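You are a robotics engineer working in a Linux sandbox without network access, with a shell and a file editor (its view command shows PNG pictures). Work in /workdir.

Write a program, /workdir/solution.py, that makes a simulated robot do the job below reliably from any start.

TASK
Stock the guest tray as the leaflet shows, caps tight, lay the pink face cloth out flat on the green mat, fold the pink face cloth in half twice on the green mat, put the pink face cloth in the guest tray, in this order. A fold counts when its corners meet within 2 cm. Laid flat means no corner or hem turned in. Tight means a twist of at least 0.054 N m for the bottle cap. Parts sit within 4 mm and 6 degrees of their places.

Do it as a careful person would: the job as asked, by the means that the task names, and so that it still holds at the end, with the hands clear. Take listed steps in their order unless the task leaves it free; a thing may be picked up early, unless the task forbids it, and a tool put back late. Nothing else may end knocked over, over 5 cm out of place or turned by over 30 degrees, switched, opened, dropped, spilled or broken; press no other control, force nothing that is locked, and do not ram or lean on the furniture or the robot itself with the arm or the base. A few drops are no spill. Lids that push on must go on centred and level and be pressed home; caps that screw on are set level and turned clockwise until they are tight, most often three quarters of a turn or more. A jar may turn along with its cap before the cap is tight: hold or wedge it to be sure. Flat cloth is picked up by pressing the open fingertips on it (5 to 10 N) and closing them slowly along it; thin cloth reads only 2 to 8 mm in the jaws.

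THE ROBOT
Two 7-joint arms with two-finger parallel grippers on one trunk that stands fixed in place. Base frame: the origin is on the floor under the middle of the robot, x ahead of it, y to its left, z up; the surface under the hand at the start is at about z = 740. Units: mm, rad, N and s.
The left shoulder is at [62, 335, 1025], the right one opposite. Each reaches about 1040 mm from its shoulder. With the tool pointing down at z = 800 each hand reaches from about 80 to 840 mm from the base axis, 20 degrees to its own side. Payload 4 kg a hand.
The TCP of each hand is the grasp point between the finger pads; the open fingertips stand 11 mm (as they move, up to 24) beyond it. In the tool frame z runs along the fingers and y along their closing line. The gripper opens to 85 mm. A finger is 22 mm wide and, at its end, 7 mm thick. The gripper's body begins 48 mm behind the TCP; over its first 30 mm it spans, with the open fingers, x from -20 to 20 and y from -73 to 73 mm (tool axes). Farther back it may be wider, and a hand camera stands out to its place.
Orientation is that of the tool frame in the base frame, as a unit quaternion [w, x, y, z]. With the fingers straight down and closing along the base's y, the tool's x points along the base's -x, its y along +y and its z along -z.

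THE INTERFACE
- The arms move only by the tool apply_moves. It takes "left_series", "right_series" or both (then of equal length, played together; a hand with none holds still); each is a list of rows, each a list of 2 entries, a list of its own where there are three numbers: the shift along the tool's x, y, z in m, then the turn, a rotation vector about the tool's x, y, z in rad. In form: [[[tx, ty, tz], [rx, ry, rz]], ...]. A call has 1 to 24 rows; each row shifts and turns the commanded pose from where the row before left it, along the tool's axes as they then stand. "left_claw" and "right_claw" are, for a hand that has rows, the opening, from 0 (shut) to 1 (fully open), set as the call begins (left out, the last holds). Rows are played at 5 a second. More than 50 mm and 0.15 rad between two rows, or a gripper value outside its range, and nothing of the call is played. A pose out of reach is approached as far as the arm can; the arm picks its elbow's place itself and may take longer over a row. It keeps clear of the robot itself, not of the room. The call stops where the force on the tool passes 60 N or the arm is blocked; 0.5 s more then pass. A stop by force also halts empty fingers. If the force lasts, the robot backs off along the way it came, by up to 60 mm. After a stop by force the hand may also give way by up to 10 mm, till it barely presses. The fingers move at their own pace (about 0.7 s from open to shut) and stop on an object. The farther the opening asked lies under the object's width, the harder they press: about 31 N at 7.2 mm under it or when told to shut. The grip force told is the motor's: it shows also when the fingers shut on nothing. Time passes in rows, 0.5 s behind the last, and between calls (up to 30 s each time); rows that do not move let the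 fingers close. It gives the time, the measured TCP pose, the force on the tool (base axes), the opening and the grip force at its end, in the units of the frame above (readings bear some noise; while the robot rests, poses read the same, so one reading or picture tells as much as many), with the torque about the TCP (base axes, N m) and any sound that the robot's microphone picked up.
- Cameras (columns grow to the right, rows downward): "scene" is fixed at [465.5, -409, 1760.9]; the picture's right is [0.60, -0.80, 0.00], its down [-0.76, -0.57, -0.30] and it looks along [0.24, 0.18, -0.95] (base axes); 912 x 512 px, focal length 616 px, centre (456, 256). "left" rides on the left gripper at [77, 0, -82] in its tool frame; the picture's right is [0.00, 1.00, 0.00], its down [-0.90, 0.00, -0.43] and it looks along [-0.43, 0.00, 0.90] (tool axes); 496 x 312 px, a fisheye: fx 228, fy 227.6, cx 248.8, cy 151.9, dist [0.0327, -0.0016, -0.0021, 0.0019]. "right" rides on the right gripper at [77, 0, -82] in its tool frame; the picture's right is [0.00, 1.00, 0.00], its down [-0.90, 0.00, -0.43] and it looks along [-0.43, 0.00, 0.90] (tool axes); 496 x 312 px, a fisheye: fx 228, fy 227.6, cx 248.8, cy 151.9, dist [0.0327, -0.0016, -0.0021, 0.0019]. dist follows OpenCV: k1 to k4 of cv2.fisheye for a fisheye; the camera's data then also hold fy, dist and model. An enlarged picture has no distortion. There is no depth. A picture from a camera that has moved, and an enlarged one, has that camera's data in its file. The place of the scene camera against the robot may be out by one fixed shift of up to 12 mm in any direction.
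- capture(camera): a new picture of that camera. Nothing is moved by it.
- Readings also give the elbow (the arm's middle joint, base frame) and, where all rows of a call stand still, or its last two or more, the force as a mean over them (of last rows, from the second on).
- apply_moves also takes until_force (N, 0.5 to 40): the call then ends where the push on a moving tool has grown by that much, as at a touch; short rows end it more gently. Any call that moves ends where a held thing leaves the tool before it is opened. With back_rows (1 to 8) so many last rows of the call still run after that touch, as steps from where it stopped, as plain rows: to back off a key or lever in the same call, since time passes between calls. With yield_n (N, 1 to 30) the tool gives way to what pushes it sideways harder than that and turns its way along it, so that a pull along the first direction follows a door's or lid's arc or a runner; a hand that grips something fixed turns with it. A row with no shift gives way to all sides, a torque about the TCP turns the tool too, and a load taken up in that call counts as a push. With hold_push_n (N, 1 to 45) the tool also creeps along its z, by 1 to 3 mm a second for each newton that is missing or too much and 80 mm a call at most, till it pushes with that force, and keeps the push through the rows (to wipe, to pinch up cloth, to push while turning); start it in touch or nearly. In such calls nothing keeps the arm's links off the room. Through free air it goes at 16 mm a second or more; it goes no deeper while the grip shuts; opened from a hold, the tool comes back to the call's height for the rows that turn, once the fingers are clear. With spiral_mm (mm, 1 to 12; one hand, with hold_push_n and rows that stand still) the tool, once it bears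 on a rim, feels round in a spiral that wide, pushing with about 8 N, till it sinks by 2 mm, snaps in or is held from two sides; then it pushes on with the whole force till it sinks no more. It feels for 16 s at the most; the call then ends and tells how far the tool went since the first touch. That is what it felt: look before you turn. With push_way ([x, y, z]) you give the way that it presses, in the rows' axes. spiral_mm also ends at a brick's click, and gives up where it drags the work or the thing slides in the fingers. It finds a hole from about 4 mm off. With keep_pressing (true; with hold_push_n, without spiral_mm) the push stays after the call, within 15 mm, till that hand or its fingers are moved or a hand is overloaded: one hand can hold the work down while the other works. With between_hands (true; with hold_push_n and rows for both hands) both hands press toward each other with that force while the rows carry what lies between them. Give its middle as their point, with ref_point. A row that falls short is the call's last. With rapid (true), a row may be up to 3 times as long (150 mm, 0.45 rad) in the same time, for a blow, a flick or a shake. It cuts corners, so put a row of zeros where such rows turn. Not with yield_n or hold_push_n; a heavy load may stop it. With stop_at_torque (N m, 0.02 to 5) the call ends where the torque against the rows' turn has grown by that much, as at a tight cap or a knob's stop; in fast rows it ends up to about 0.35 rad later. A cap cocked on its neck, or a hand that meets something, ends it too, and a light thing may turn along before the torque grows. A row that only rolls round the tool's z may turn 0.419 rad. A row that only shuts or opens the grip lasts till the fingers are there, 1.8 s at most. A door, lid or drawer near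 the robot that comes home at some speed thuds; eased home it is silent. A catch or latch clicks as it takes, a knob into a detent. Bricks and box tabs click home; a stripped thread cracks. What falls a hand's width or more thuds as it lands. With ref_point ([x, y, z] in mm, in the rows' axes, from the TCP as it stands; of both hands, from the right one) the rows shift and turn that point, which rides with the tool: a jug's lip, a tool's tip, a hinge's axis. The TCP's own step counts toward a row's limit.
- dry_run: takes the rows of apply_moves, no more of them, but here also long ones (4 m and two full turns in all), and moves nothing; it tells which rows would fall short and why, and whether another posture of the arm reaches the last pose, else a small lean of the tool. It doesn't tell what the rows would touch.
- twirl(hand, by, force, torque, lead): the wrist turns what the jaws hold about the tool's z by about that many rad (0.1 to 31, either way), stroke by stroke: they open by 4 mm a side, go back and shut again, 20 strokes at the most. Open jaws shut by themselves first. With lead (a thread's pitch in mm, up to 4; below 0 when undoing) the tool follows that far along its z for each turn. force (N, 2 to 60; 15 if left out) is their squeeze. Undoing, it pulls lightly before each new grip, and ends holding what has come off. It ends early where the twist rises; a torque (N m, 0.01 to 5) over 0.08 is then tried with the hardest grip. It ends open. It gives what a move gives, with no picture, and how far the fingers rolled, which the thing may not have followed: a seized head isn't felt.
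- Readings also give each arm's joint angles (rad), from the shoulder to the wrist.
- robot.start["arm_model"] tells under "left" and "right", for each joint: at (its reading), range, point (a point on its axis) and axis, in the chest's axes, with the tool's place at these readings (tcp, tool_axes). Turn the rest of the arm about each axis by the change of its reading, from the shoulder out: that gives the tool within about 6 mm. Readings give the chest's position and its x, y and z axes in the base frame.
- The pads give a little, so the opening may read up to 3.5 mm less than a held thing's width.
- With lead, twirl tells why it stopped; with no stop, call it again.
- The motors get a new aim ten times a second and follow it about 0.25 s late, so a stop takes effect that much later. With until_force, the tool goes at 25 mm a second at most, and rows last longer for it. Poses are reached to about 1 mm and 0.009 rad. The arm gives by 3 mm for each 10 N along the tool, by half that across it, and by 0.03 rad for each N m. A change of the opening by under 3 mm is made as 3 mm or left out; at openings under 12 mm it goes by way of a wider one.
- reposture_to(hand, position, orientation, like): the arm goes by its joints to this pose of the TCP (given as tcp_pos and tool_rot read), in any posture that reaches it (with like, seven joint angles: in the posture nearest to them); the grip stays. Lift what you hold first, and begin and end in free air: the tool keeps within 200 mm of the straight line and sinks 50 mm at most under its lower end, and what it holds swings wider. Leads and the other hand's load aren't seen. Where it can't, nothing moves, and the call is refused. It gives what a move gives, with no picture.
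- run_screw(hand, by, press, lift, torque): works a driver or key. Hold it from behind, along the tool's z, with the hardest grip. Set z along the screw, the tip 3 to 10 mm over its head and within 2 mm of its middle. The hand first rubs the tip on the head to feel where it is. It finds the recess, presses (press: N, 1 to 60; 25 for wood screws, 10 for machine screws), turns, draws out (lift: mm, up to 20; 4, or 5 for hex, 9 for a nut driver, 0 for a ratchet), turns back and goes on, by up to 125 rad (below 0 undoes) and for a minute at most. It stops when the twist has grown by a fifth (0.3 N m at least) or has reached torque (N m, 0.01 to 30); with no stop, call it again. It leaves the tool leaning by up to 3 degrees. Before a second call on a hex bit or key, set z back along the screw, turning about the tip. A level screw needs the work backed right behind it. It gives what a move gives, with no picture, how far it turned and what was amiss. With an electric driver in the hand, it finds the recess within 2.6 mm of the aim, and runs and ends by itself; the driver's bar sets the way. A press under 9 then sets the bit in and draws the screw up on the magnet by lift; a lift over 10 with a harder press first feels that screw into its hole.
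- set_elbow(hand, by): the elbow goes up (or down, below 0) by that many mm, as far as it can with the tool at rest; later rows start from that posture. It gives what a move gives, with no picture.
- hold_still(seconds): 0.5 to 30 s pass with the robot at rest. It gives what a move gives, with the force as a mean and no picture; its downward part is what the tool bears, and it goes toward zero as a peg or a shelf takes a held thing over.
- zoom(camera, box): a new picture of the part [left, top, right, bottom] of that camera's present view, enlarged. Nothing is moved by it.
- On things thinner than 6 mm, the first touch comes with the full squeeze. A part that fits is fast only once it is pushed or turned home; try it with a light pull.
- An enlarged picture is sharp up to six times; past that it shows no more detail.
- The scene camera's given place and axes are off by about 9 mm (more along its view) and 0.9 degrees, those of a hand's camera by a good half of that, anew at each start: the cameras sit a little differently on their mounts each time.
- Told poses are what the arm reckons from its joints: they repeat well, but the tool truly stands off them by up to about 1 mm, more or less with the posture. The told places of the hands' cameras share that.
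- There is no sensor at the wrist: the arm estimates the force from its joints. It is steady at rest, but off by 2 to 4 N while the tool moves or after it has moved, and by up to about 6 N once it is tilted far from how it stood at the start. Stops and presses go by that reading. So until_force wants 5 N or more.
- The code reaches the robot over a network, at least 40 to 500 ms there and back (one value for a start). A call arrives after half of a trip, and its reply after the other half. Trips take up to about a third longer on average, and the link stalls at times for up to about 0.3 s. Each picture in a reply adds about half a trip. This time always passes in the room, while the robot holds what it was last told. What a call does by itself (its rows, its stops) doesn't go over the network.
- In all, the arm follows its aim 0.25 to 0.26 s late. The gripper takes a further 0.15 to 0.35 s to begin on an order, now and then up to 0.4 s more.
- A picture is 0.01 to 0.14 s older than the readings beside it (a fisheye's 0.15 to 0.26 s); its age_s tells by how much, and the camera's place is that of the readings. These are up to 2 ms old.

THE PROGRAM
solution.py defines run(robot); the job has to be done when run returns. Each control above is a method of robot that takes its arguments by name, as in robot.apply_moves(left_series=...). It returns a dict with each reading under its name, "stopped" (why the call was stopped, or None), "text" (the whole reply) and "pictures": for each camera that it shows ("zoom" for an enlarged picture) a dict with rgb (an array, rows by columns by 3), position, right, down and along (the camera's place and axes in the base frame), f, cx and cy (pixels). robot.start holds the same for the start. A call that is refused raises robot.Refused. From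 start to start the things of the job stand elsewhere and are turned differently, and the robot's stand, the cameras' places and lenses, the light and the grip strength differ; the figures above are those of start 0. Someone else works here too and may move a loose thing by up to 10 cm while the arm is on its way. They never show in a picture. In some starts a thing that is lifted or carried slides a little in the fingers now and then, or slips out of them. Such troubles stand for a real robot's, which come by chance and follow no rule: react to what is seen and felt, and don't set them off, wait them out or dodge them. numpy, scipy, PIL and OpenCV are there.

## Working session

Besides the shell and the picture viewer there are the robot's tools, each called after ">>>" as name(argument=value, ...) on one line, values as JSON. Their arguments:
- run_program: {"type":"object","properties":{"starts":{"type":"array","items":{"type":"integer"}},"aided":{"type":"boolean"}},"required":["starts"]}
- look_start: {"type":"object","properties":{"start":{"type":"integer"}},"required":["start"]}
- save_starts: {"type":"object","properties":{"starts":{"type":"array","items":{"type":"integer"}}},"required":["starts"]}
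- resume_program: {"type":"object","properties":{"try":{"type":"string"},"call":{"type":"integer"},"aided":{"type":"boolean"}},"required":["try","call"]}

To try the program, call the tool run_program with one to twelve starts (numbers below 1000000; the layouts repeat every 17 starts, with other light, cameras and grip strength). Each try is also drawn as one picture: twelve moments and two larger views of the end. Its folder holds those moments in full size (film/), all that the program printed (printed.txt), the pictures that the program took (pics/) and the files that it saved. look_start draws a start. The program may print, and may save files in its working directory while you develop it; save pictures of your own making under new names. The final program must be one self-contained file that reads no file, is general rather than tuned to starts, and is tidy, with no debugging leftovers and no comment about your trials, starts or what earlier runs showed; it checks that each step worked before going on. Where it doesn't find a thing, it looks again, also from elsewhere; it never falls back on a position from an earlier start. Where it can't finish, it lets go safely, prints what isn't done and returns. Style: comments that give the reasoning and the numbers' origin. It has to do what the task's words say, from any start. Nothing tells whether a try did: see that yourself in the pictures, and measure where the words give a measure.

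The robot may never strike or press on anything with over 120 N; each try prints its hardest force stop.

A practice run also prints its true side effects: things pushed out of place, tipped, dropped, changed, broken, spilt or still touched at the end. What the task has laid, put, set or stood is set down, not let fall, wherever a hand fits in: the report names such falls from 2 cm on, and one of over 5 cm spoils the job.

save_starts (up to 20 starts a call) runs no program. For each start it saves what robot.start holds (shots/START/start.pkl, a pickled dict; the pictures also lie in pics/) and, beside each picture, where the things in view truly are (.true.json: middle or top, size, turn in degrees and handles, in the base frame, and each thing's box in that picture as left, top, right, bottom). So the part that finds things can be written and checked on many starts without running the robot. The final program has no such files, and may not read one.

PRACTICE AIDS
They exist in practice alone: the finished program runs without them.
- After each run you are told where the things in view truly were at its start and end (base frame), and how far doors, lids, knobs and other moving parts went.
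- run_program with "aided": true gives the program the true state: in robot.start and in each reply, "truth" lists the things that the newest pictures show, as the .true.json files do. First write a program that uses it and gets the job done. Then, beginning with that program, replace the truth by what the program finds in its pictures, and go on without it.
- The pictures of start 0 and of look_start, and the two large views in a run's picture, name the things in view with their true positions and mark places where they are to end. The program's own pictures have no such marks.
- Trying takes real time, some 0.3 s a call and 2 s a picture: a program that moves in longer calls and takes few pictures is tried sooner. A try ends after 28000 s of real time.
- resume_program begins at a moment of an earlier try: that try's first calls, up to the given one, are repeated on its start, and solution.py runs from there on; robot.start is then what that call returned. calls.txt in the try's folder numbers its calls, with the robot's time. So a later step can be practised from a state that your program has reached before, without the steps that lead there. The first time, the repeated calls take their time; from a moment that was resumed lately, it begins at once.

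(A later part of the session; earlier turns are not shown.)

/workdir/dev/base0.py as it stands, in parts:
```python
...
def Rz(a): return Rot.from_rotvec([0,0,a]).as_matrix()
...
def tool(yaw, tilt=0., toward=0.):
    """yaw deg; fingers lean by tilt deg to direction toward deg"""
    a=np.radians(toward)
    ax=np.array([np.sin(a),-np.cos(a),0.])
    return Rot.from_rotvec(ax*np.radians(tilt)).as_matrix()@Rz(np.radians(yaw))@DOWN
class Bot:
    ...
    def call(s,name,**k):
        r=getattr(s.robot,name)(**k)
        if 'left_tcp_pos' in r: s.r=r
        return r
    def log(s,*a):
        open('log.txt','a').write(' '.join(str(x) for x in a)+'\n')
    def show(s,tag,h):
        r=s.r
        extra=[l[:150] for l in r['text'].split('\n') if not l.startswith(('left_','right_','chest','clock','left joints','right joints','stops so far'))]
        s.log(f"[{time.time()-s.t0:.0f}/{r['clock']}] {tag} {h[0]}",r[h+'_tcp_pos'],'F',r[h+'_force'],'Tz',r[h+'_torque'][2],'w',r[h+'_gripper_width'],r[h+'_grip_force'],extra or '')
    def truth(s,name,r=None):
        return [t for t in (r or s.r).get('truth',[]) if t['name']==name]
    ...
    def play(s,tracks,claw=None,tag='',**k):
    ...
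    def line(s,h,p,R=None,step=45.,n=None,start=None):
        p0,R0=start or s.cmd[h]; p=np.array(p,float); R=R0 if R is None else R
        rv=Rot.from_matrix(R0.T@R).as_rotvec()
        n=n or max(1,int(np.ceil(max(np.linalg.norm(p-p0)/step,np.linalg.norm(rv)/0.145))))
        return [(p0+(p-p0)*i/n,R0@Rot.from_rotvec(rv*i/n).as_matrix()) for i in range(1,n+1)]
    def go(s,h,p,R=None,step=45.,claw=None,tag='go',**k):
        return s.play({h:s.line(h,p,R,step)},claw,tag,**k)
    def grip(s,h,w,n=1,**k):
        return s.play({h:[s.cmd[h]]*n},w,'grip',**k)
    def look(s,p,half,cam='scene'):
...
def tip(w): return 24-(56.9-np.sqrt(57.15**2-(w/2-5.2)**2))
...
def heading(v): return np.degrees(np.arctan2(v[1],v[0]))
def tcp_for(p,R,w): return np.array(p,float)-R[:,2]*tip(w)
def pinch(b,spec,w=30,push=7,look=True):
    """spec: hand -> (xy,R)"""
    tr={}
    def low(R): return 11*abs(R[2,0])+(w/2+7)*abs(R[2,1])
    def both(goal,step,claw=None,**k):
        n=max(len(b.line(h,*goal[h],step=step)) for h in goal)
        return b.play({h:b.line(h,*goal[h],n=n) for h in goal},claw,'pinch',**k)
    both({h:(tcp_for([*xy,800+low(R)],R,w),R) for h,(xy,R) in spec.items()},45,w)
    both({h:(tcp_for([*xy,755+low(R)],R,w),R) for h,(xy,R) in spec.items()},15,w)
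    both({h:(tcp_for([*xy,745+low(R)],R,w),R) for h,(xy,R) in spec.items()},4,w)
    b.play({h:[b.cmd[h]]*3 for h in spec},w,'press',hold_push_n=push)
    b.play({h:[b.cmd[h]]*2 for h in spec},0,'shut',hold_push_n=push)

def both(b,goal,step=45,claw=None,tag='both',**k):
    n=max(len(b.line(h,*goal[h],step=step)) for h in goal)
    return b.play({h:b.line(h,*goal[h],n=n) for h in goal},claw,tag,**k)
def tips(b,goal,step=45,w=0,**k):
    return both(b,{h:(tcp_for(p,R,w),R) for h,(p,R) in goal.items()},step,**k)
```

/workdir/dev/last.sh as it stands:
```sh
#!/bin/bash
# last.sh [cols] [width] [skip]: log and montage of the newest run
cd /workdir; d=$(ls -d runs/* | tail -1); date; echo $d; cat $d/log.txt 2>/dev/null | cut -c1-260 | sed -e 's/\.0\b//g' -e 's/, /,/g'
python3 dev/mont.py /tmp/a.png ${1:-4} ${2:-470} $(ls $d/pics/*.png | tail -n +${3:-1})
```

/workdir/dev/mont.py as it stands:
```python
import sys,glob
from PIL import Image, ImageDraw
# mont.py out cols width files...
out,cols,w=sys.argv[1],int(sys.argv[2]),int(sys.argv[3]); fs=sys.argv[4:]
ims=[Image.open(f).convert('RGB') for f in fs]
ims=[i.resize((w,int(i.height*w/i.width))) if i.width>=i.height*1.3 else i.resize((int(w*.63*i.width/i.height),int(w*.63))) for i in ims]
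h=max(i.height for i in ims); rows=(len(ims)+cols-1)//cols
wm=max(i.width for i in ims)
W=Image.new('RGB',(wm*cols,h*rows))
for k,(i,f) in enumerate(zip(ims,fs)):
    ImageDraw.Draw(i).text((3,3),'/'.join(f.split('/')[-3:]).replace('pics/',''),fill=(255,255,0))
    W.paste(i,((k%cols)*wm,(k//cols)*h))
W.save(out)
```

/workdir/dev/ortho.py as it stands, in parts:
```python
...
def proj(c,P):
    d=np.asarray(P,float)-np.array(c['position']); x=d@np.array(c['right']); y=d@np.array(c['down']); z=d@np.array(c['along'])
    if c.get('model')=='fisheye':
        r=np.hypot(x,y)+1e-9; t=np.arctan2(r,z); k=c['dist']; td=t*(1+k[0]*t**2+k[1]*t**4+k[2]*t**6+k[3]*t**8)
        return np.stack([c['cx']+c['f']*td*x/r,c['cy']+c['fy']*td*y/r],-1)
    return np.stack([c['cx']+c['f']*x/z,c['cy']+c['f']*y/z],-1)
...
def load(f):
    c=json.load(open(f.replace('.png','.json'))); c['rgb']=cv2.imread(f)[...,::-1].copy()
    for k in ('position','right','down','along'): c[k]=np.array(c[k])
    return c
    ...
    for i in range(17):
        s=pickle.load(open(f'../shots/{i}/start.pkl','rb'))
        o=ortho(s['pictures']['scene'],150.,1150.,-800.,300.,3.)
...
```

View /tmp/a.png

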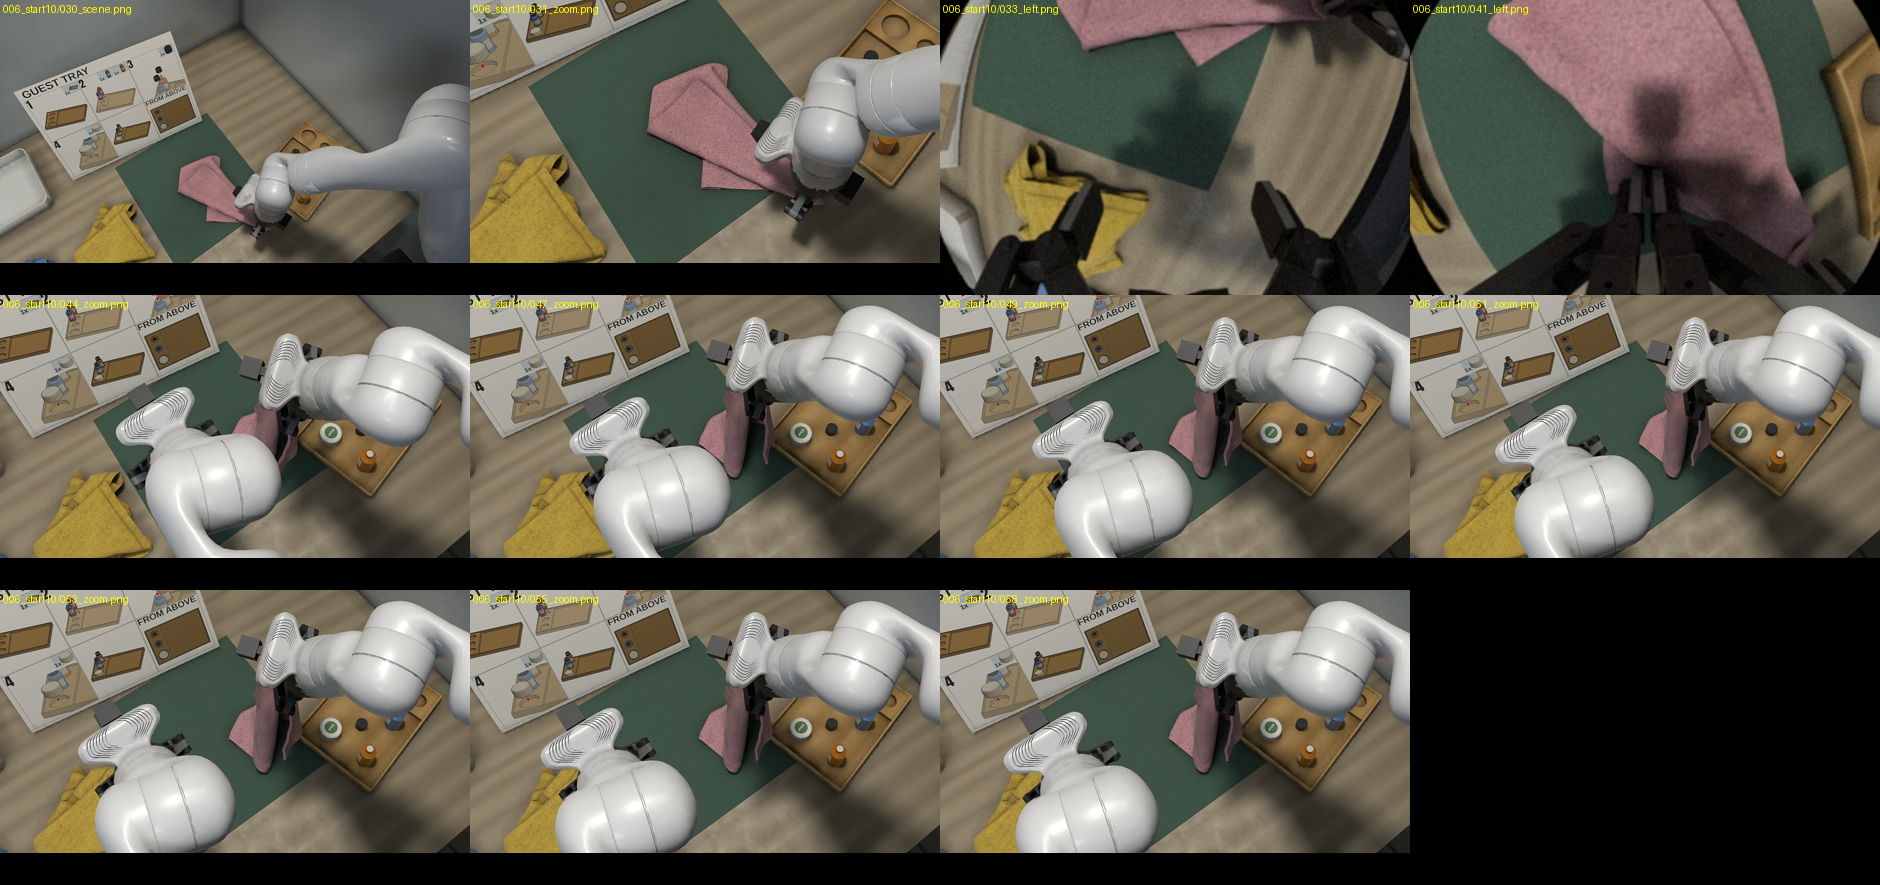

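```bash
cd /workdir/dev; tail -3 ../runs/006_start10/calls.txt; cat > e1.py <<'E'
def corners(b,p=(600,-130,900),half=260):
    r=b.look(p,half); return np.array(b.truth('pink face cloth',r)[0]['own_corners'])
def run(robot):
    b=Bot(robot)
    b.go('left',[450,150,1000],tool(140,40,-40),claw=60)
    tips(b,{'right':([600,-120,1140],tool(180,20,0))},20)
    b.call('hold_still',seconds=2)
    c=corners(b)
    a=heading(c[0]-c[3]); turn=(140-a+180)%360-180
    b.log('turn',turn)
    Rr=Rz(np.radians(turn))@tool(180,20,0)
    tips(b,{'right':([600,-120,1140],Rr)},20)
    b.call('hold_still',seconds=3)
    c=corners(b)
    a=heading(c[0]-c[3])+180
    R=tool(180+a,75,a)
    g=c[0]+[0,0,15]+R[:,2]*5
    b.go('left',g-R[:,2]*120,R)
    robot.capture(camera='left')
    b.go('left',g,R,step=20)
    robot.capture(camera='left')
    b.grip('left',0,4)
    robot.capture(camera='left')
    c=corners(b)
    tips(b,{'left':([600,-20,1040],tool(130,40,-40)),'right':([600,-200,1060],tool(200,30,20))},15)
    c=corners(b)
    tips(b,{'left':([600,-10,1040],tool(130,40,-40)),'right':([600,-220,1040],tool(200,30,20))},10)
    c=corners(b)
    for k in range(4):
        b.go('left',b.cmd['left'][0]+[0,8,0],step=4)
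        b.show('other','right')
        c=corners(b)
E
cat base0.py e1.py > ../solution.py
```

```text
45 61.5 s zoom
46 62.6 s apply_moves
47 62.8 s zoom
```

>>> resume_program(try="006_start10", call=47, aided=true)

```text
start 10: the program ran to its end; ended at 98 s after 27 calls; force stops 0; side effects: face cloth is still touched; picture: runs/007_start10/film.png
truly, at the start (base frame, mm): guest tray middle [485.0, -407.0, 750.0], turned 104.0 degrees; little shampoo bottle middle [420.0, -338.0, 780.0], turned 104.0 degrees; little lotion bottle middle [444.0, -434.0, 780.0], turned 104.0 degrees; round soap middle [505.0, -321.0, 757.0], turned 104.0 degrees; bottle cap middle [478.0, -380.0, 753.0], turned 104.0 degrees; bottle cap middle [538.0, -414.0, 753.0], turned 104.0 degrees; pink face cloth middle [806.0, -405.0, 762.0], its own corners [[806.0, -327.0, 746.0], [753.0, -410.0, 743.0], [825.0, -544.0, 743.0], [881.0, -325.0, 744.0]], 33% lying open; green mat top [640.0, -115.0, 740.0], turned -90.0 degrees; guest tray inside top [476.0, -374.0, 745.0], turned 104.0 degrees; yellow t-shirt middle [624.0, 155.0, 763.0], its own corners (two of the hem, then the upper outer ends) [[535.0, 135.0, 742.0], [605.0, 76.0, 755.0], [679.0, 67.0, 751.0], [589.0, 256.0, 741.0]], the middle of its top edge [731.0, 122.0, 754.0], 24% lying open
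truly, at the end (base frame, mm): guest tray middle [485.0, -407.0, 750.0], turned 104.0 degrees; little shampoo bottle middle [420.0, -338.0, 780.0], turned 104.0 degrees; little lotion bottle middle [444.0, -434.0, 780.0], turned 104.0 degrees; round soap middle [505.0, -321.0, 757.0], turned 104.0 degrees; bottle cap middle [478.0, -380.0, 753.0], turned 104.0 degrees; bottle cap middle [538.0, -414.0, 753.0], turned 104.0 degrees; pink face cloth middle [600.0, -216.0, 850.0], its own corners [[538.0, -185.0, 803.0], [598.0, -177.0, 743.0], [664.0, -224.0, 780.0], [597.0, -206.0, 1032.0]], 15% lying open; green mat top [640.0, -115.0, 740.0], turned -90.0 degrees; guest tray inside top [476.0, -374.0, 745.0], turned 104.0 degrees; yellow t-shirt middle [624.0, 155.0, 763.0], its own corners (two of the hem, then the upper outer ends) [[535.0, 135.0, 742.0], [605.0, 76.0, 755.0], [679.0, 67.0, 751.0], [589.0, 256.0, 741.0]], the middle of its top edge [731.0, 122.0, 754.0], 24% lying open; folded blue t-shirt middle [611.0, 394.0, 770.0], turned -89.0 degrees; guest tray leaflet middle [923.0, -54.0, 873.0], turned -97.0 degrees; folded blue t-shirt middle [607.0, 387.0, 750.0], turned -91.0 degrees
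```

```bash
cd /workdir; dev/last.sh
```

```text
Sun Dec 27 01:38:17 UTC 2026
runs/007_start10
[8/65.6] go l [450.3,150.4,999.7] F [-1.1,-0.5,-1] Tz 0.1 w 60.5 0 
[13/68] both r [592.1,-119.7,1162.3] F [0.7,-0.8,-0.6] Tz 0.01 w 2.8 24.9 
   cloth [592,-116,947] [[602,-58,908],[585,-139,767],[631,-165,879],[602,-107,1129]] 1143 0.14
turn 50
[27/73.1] both r [594.6,-125.4,1163.2] F [0.8,-1,-0.6] Tz 0 w 2.8 25 
   cloth [595,-126,947] [[533,-96,909],[609,-147,767],[663,-126,881],[590,-112,1127]] 1143 0.15
[50/84.6] go l [437.6,26.2,974.1] F [-0.5,-1.7,-0.8] Tz 0.18 w 60.5 0 ['stopped in row 6 (left hand): the arm was blocked; the commanded pose is now the measured one']
[54/85.6] go l [437.6,26.2,974] F [-0.5,-1.7,-0.8] Tz 0.19 w 60.5 0 ['left hand out of reach,approached as far as the arm can: row 1 (row 1: joint 1,4 at its end (1 is at the shoulder); short by 19 mm and 0.035 rad)']
[59/88.2] grip l [437.6,26.2,974] F [-0.5,-1.6,-0.8] Tz 0.18 w 0 18.6 
   cloth [594,-126,947] [[543,-87,909],[609,-149,767],[664,-124,881],[590,-112,1128]] 1143 0.14
[70/91.7] both l [534.4,84,1099.9] F [0.2,-0.4,-2.1] Tz -0.05 w 0 18.2 
[70/91.7] both r [588.7,-203.1,1081.4] F [0.7,-0.1,-0.7] Tz -0.02 w 2.8 24.8 
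   cloth [599,-200,869] [[533,-170,823],[597,-177,743],[657,-217,801],[597,-185,1052]] 1061 0.14
[75/93] both l [535.9,94,1101.1] F [-1.2,-1.2,-1] Tz 0.01 w 0 18.6 
[75/93] both r [588.8,-224,1060.5] F [0,-0.3,0.1] Tz 0.27 w 2.8 25.4 
   cloth [600,-215,850] [[538,-179,804],[598,-177,743],[664,-224,780],[597,-206,1031]] 1041 0.14
[79/94.3] go l [537,101.7,1101.9] F [-1.2,-1.3,-1.2] Tz 0.03 w 0 18.4 
[79/94.3] other r [588.9,-223.7,1061.2] F [0.1,-0.1,0.1] Tz 0.28 w 2.8 24.7 
   cloth [600,-215,850] [[545,-179,803],[598,-177,743],[664,-224,780],[597,-206,1032]] 1041 0.14
[83/95.5] go l [539.5,109.5,1102.7] F [-0.5,-2,-2.2] Tz 0.01 w 0 18.1 
[83/95.5] other r [588.9,-223.7,1061.1] F [0.1,-0.2,0.1] Tz 0.28 w 2.8 24.9 
   cloth [600,-215,850] [[537,-182,803],[598,-177,743],[664,-224,780],[597,-206,1032]] 1041 0.14
[86/96.6] go l [540.6,117.9,1102.9] F [-1.4,-0.7,-0.8] Tz 0 w 0 17.9 
[86/96.6] other r [588.9,-223.8,1061.1] F [0.1,-0.3,0.1] Tz 0.28 w 2.8 25 
   cloth [600,-215,850] [[538,-184,803],[598,-177,743],[664,-224,780],[597,-206,1032]] 1041 0.15
[90/97.8] go l [542.3,125.5,1104.3] F [-0.9,-1.7,-0.8] Tz 0.05 w 0 18.4 
[90/97.8] other r [588.9,-223.7,1061.1] F [0.1,-0.1,0.1] Tz 0.28 w 2.8 25 
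   cloth [600,-215,850] [[538,-185,803],[598,-177,743],[664,-224,780],[597,-206,1032]] 1041 0.15
```

View /tmp/a.png

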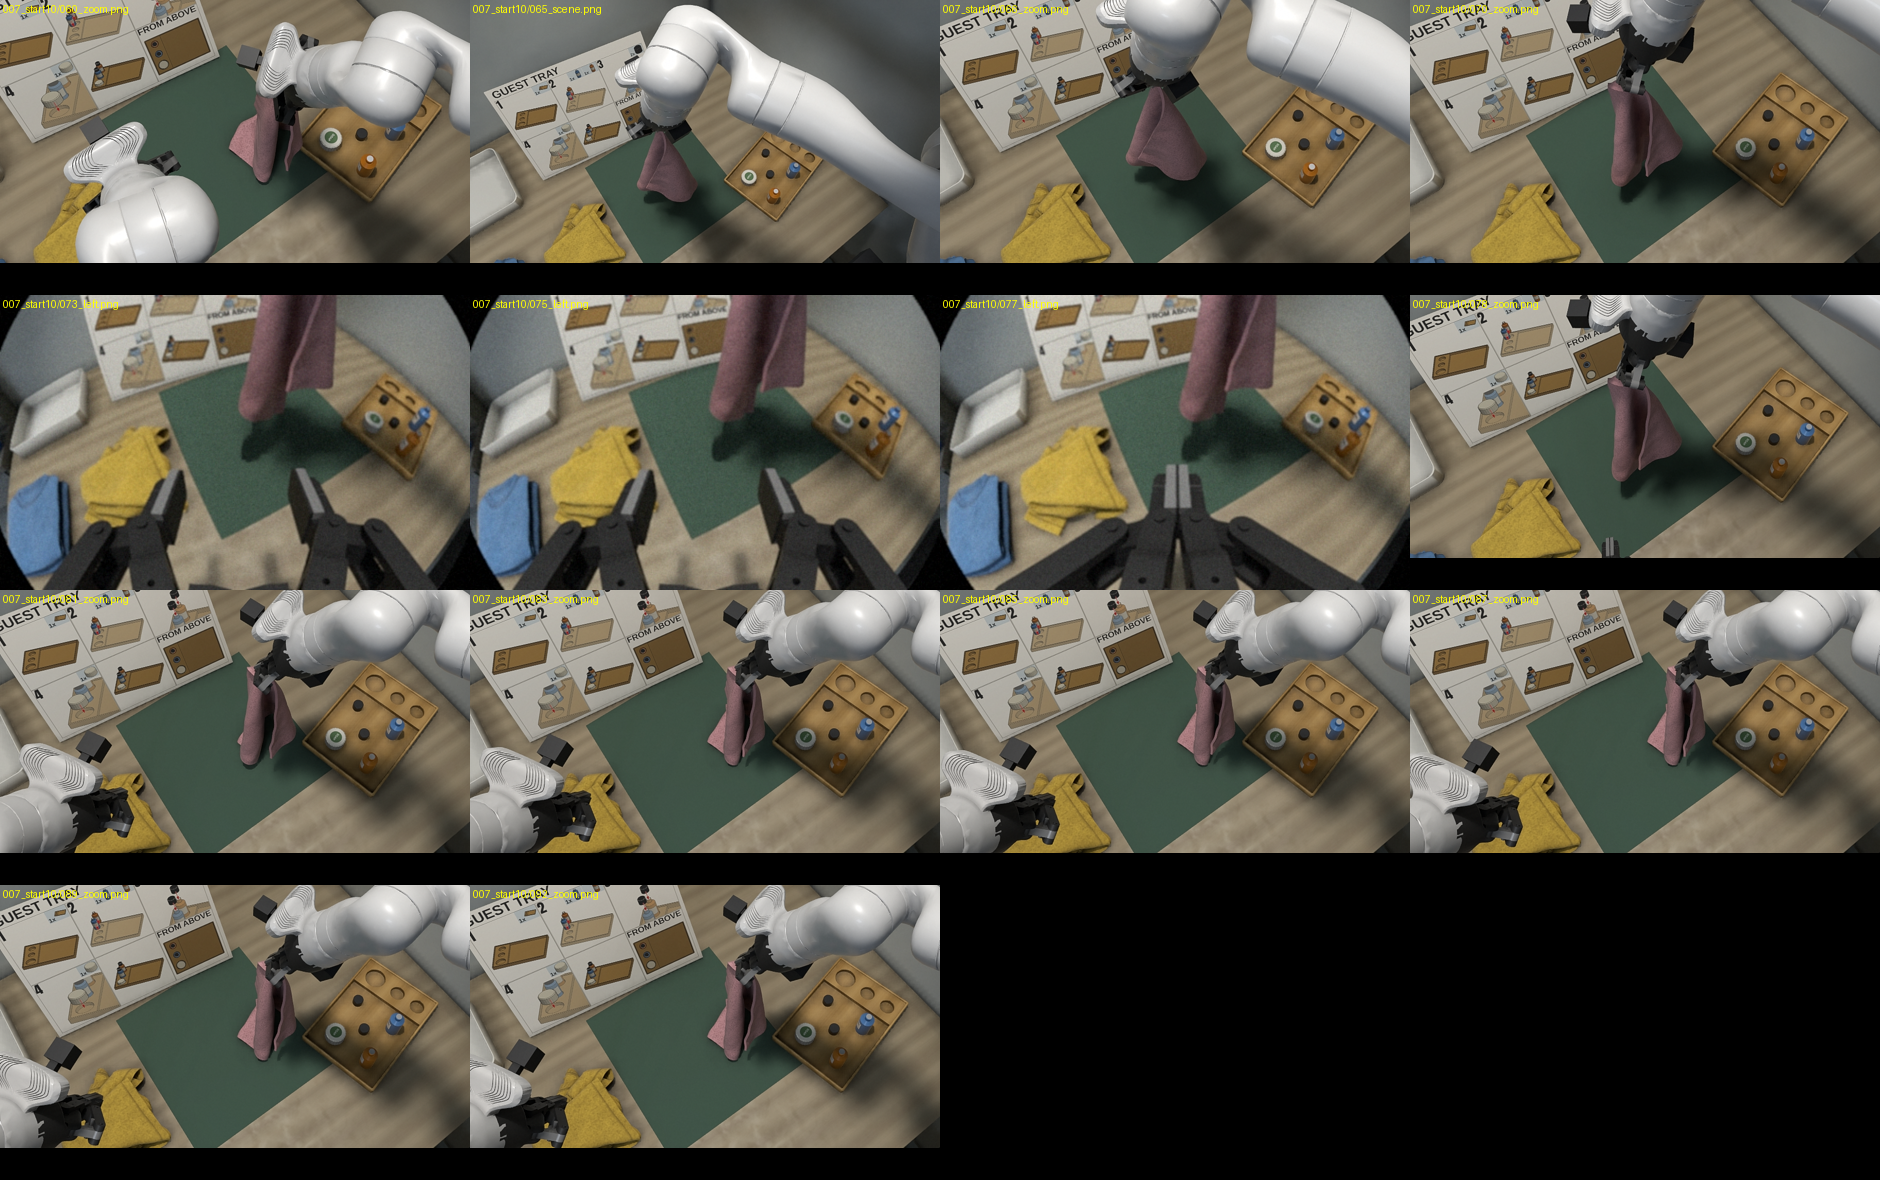

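```bash
cd /workdir/dev; python3 - <<'E'
s=open('base0.py').read()
a=s.index("def pinch("); b=s.index("def both(b,")
s=s[:a]+'''def contact(p,R,w):
    """TCP that puts the lowest edge of the fingertips at p"""
    s=np.clip(R[2,0]/0.1,-1,1)
    return np.array(p,float)-R[:,2]*tip(w)+R[:,0]*11*s
def pinch(b,spec,w=40,push=7,z=745):
    both(b,{h:(contact([*xy,z+50],R,w),R) for h,(xy,R) in spec.items()},45,w,'over')
    both(b,{h:(contact([*xy,z+10],R,w),R) for h,(xy,R) in spec.items()},15,w,'down')
    both(b,{h:(contact([*xy,z],R,w),R) for h,(xy,R) in spec.items()},4,w,'down')
    b.play({h:[b.cmd[h]]*3 for h in spec},w,'press',hold_push_n=push)
    b.play({h:[b.cmd[h]]*2 for h in spec},0,'shut',hold_push_n=push)
def corners(b,p=(600,-130,800),half=240):
    r=b.look(p,half); return np.array(b.truth('pink face cloth',r)[0]['own_corners'])
'''+s[b:]
open('base0.py','w').write(s)
E
sed -n 22,27p ../runs/006_start10/calls.txt
cat > e1.py <<'E'
def run(robot):
    b=Bot(robot)
    b.go('right',[420,-200,800],tool(200),step=20)
    c=corners(b)
    g=c[0][:2]+np.array([6,-26])
    b.go('left',[520,0,880],tool(150,10,-30))
    pinch(b,{'left':(g,tool(170,10,-10))})
    robot.capture(camera='left')
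    tips(b,{'left':([540,-60,790],tool(170,10,-10)),'right':([430,-200,790],tool(200))},15)
    tips(b,{'left':([560,-30,1040],tool(180,20,0)),'right':([540,-210,1040],tool(220,20,0))},30)
    corners(b)
    tips(b,{'left':([560,-10,1040],tool(180,20,0)),'right':([560,-220,1040],tool(220,20,0))},10)
    corners(b)
    for k in range(4):
        b.go('left',b.cmd['left'][0]+[0,8,0],step=4)
        b.show('other','right')
        corners(b)
E
cat base0.py e1.py > ../solution.py
```

```text
22 37.2 s apply_moves
23 37.3 s capture
24 37.5 s zoom
25 39.6 s apply_moves
26 39.7 s capture
27 41.7 s apply_moves
```

>>> resume_program(try="005_start10", call=21, aided=true)

```text
start 10: the program ran to its end; ended at 56 s after 23 calls; force stops 0; side effects: face cloth is still touched; picture: runs/008_start10/film.png
truly, at the start (base frame, mm): guest tray middle [485.0, -407.0, 750.0], turned 104.0 degrees; little shampoo bottle middle [420.0, -338.0, 780.0], turned 104.0 degrees; little lotion bottle middle [444.0, -434.0, 780.0], turned 104.0 degrees; round soap middle [505.0, -321.0, 757.0], turned 104.0 degrees; bottle cap middle [478.0, -380.0, 753.0], turned 104.0 degrees; bottle cap middle [538.0, -414.0, 753.0], turned 104.0 degrees; pink face cloth middle [806.0, -405.0, 762.0], its own corners [[806.0, -327.0, 746.0], [753.0, -410.0, 743.0], [825.0, -544.0, 743.0], [881.0, -325.0, 744.0]], 33% lying open; green mat top [640.0, -115.0, 740.0], turned -90.0 degrees; guest tray inside top [476.0, -374.0, 745.0], turned 104.0 degrees; yellow t-shirt middle [624.0, 155.0, 763.0], its own corners (two of the hem, then the upper outer ends) [[535.0, 135.0, 742.0], [605.0, 76.0, 755.0], [679.0, 67.0, 751.0], [589.0, 256.0, 741.0]], the middle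 of its top edge [731.0, 122.0, 754.0], 24% lying open
truly, at the end (base frame, mm): guest tray middle [485.0, -407.0, 750.0], turned 104.0 degrees; little shampoo bottle middle [420.0, -338.0, 780.0], turned 104.0 degrees; little lotion bottle middle [444.0, -434.0, 780.0], turned 104.0 degrees; round soap middle [505.0, -321.0, 757.0], turned 104.0 degrees; bottle cap middle [478.0, -380.0, 753.0], turned 104.0 degrees; bottle cap middle [538.0, -414.0, 753.0], turned 104.0 degrees; pink face cloth middle [560.0, -219.0, 854.0], its own corners [[491.0, -195.0, 809.0], [587.0, -176.0, 743.0], [618.0, -223.0, 781.0], [553.0, -211.0, 1031.0]], 16% lying open; green mat top [640.0, -115.0, 740.0], turned -90.0 degrees; guest tray inside top [476.0, -374.0, 745.0], turned 104.0 degrees; yellow t-shirt middle [624.0, 155.0, 763.0], its own corners (two of the hem, then the upper outer ends) [[535.0, 135.0, 742.0], [605.0, 76.0, 755.0], [679.0, 67.0, 751.0], [589.0, 256.0, 741.0]], the middle of its top edge [731.0, 122.0, 754.0], 24% lying open; guest tray leaflet middle [923.0, -54.0, 873.0], turned -97.0 degrees
```

```bash
cd /workdir; dev/last.sh 4 470 2
```

```text
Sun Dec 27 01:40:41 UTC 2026
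runs/008_start10
[4/37.2] go r [420.2,-200,801] F [1.5,0.1,0] Tz -0.17 w 2.8 25.1 
   cloth [567,-158,753] [[508,-103,743],[636,-148,743],[665,-167,772],[420,-187,773]] 783 0.37
[12/39.4] go l [519.3,-0.8,879.7] F [-2.9,0.9,-2.3] Tz -0.06 w 85 0 
[15/40.9] over l [523.4,-119.4,824.9] F [-5.6,17.7,9.1] Tz -0.57 w 40.2 2 
[17/41.7] down l [523.1,-120.7,822.1] F [-6.1,18.1,11.9] Tz -0.4 w 40.9 2.5 ['left hand out of reach,approached as far as the arm can: row 1 (row 1: the arm would meet the other arm; short by 8 mm and 0 rad)']
[20/42.7] down l [523.5,-121,821.9] F [-6.2,18.6,11.6] Tz -0.46 w 40.9 2.6 ['left hand out of reach,approached as far as the arm can: row 2 (row 2: the arm would meet the other arm; short by 3 mm and 0 rad)']
[24/43.9] press l [522.8,-119.7,824.1] F [-4.2,17.9,7.5] Tz -0.42 w 40.2 1.3 
[28/45.5] shut l [520.9,-121.6,833.4] F [-6,15.6,11.6] Tz -0.46 w 0 17.6 
[36/47.3] both l [532.1,-63.8,808.7] F [-1.1,-0.5,-0.7] Tz 0.14 w 0 17.5 
[36/47.3] both r [430.5,-200.5,815.1] F [1,-1.1,0.8] Tz -0.39 w 2.8 24.6 
[44/49.9] both l [552,-46.1,1059.3] F [-0.5,0.8,-1] Tz -0.09 w 0 17.6 
[44/49.9] both r [531.5,-210.4,1064.4] F [0.9,0.4,0.1] Tz -0.34 w 2.8 24.2 
   cloth [547,-210,854] [[465,-182,811],[587,-176,743],[604,-215,783],[533,-201,1032]] 1045 0.16
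[49/51.2] both l [551.1,-26.8,1059.1] F [0.1,-2.8,-0.8] Tz 0.31 w 0 17.4 
[49/51.2] both r [551.9,-220.6,1063.7] F [1.5,0.1,-0.4] Tz -0.13 w 2.8 24.8 
   cloth [560,-221,854] [[482,-208,809],[587,-176,743],[618,-223,781],[553,-211,1031]] 1044 0.17
[52/52.4] go l [551.4,-19.1,1059.2] F [0.2,-0.8,0.3] Tz 0.24 w 0 18.3 
[52/52.4] other r [551.5,-220.5,1063.9] F [1.4,-0.2,-0.2] Tz -0.1 w 2.8 25 
   cloth [560,-219,854] [[493,-195,808],[587,-176,743],[618,-223,781],[553,-211,1031]] 1044 0.16
[55/53.6] go l [551.9,-11,1060.1] F [0,-1.2,-0.2] Tz 0.23 w 0 17.5 
[55/53.6] other r [551.5,-220.4,1063.9] F [1.4,-0.1,-0.3] Tz -0.11 w 2.8 24.4 
   cloth [560,-219,854] [[493,-195,808],[587,-176,743],[618,-223,781],[553,-211,1031]] 1044 0.16
[59/54.8] go l [551.9,-2.5,1060.3] F [-1.5,-0.4,-1.4] Tz 0.11 w 0 17.6 
[59/54.8] other r [551.5,-220.4,1063.9] F [1.4,-0.1,-0.3] Tz -0.08 w 2.8 24.4 
   cloth [560,-219,854] [[487,-197,810],[587,-176,743],[617,-223,781],[553,-211,1031]] 1044 0.16
[63/56] go l [551.4,5.6,1061.6] F [-0.7,-0.5,-1] Tz 0.05 w 0 17.4 
[63/56] other r [551.5,-220.5,1063.9] F [1.4,-0.2,-0.3] Tz -0.07 w 2.8 25.1 
   cloth [560,-219,854] [[489,-197,809],[587,-176,743],[617,-223,781],[553,-211,1031]] 1044 0.16
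```

View /tmp/a.png

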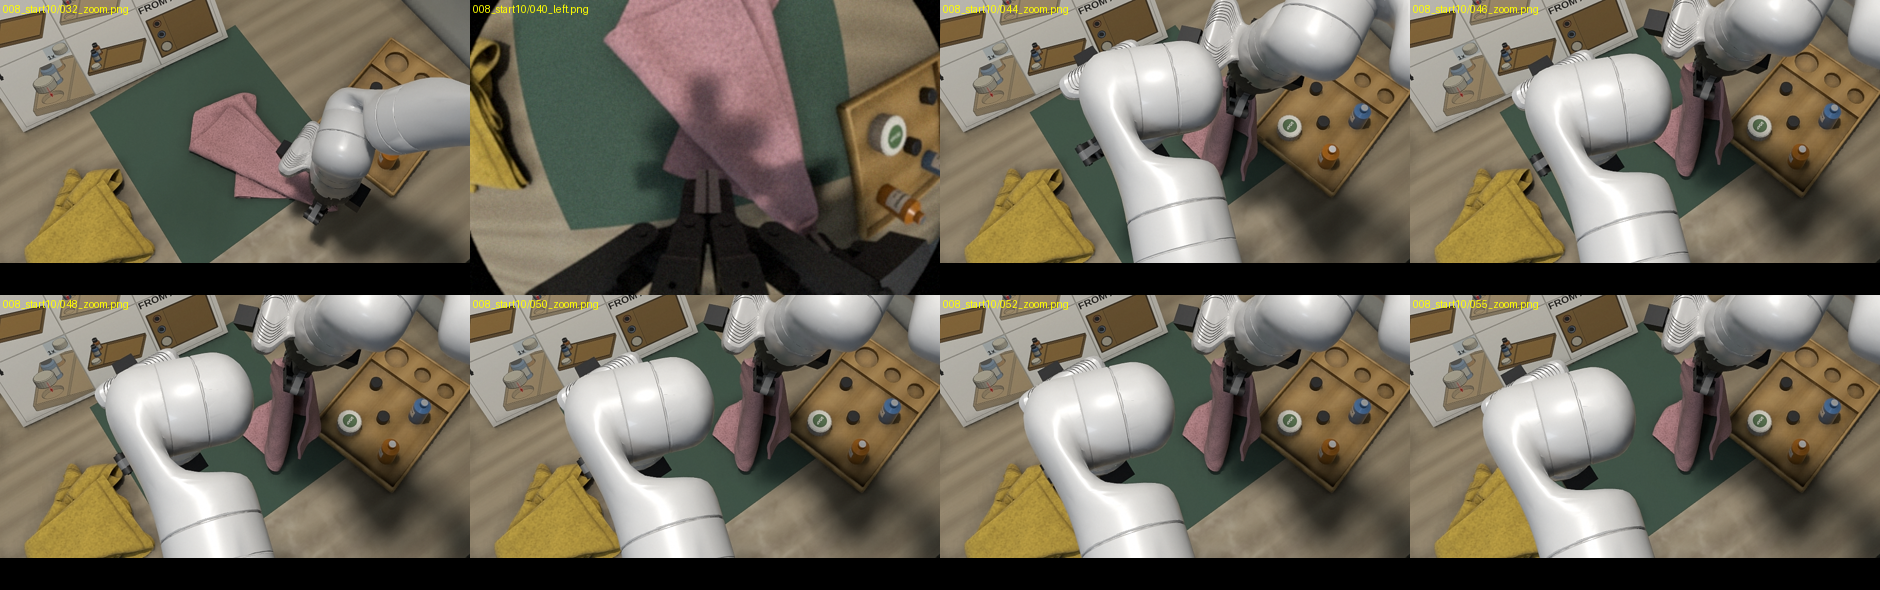

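```bash
cd /workdir/dev; cat > /tmp/h.py <<'E'
import sys; sys.path.insert(0,'/workdir/dev')
from ortho import *
ims=[]
for i,plane in ((3,'xz'),(16,'xz'),(15,'yz'),(13,'xy')):
    s=pickle.load(open(f'../shots/{i}/start.pkl','rb')); c=s['pictures']['scene']; p=np.array(s['left_tcp_pos'])
    A,B=np.meshgrid(np.arange(-130,130,.6),np.arange(-330,50,.6))
    if plane=='xz': P=np.stack([p[0]-A,p[1]+0*A,p[2]-B],-1)
    elif plane=='yz': P=np.stack([p[0]+0*A,p[1]+A,p[2]-B],-1)
    else: P=np.stack([p[0]-(B+140),p[1]+A,p[2]+160+0*A],-1)
    uv=proj(c,P).astype(np.float32); o=cv2.remap(c['rgb'],uv[...,0],uv[...,1],cv2.INTER_CUBIC)
    o=(255*(o/255.)**.6).astype(np.uint8)
    for a in range(-100,101,50):
        cv2.line(o,(int((a+130)/.6),0),(int((a+130)/.6),700),(255,0,0),1)
    for b in range(-300,50,50):
        cv2.line(o,(0,int((b+330)/.6)),(500,int((b+330)/.6)),(255,0,0),1); cv2.putText(o,str(b if plane!='xy' else b+140),(0,int((b+330)/.6)),0,.5,(255,255,0),1)
    ims.append(o)
cv2.imwrite('/tmp/a.png',np.hstack(ims)[...,::-1])
E
python3 /tmp/h.py
```

```text
(no output)
```

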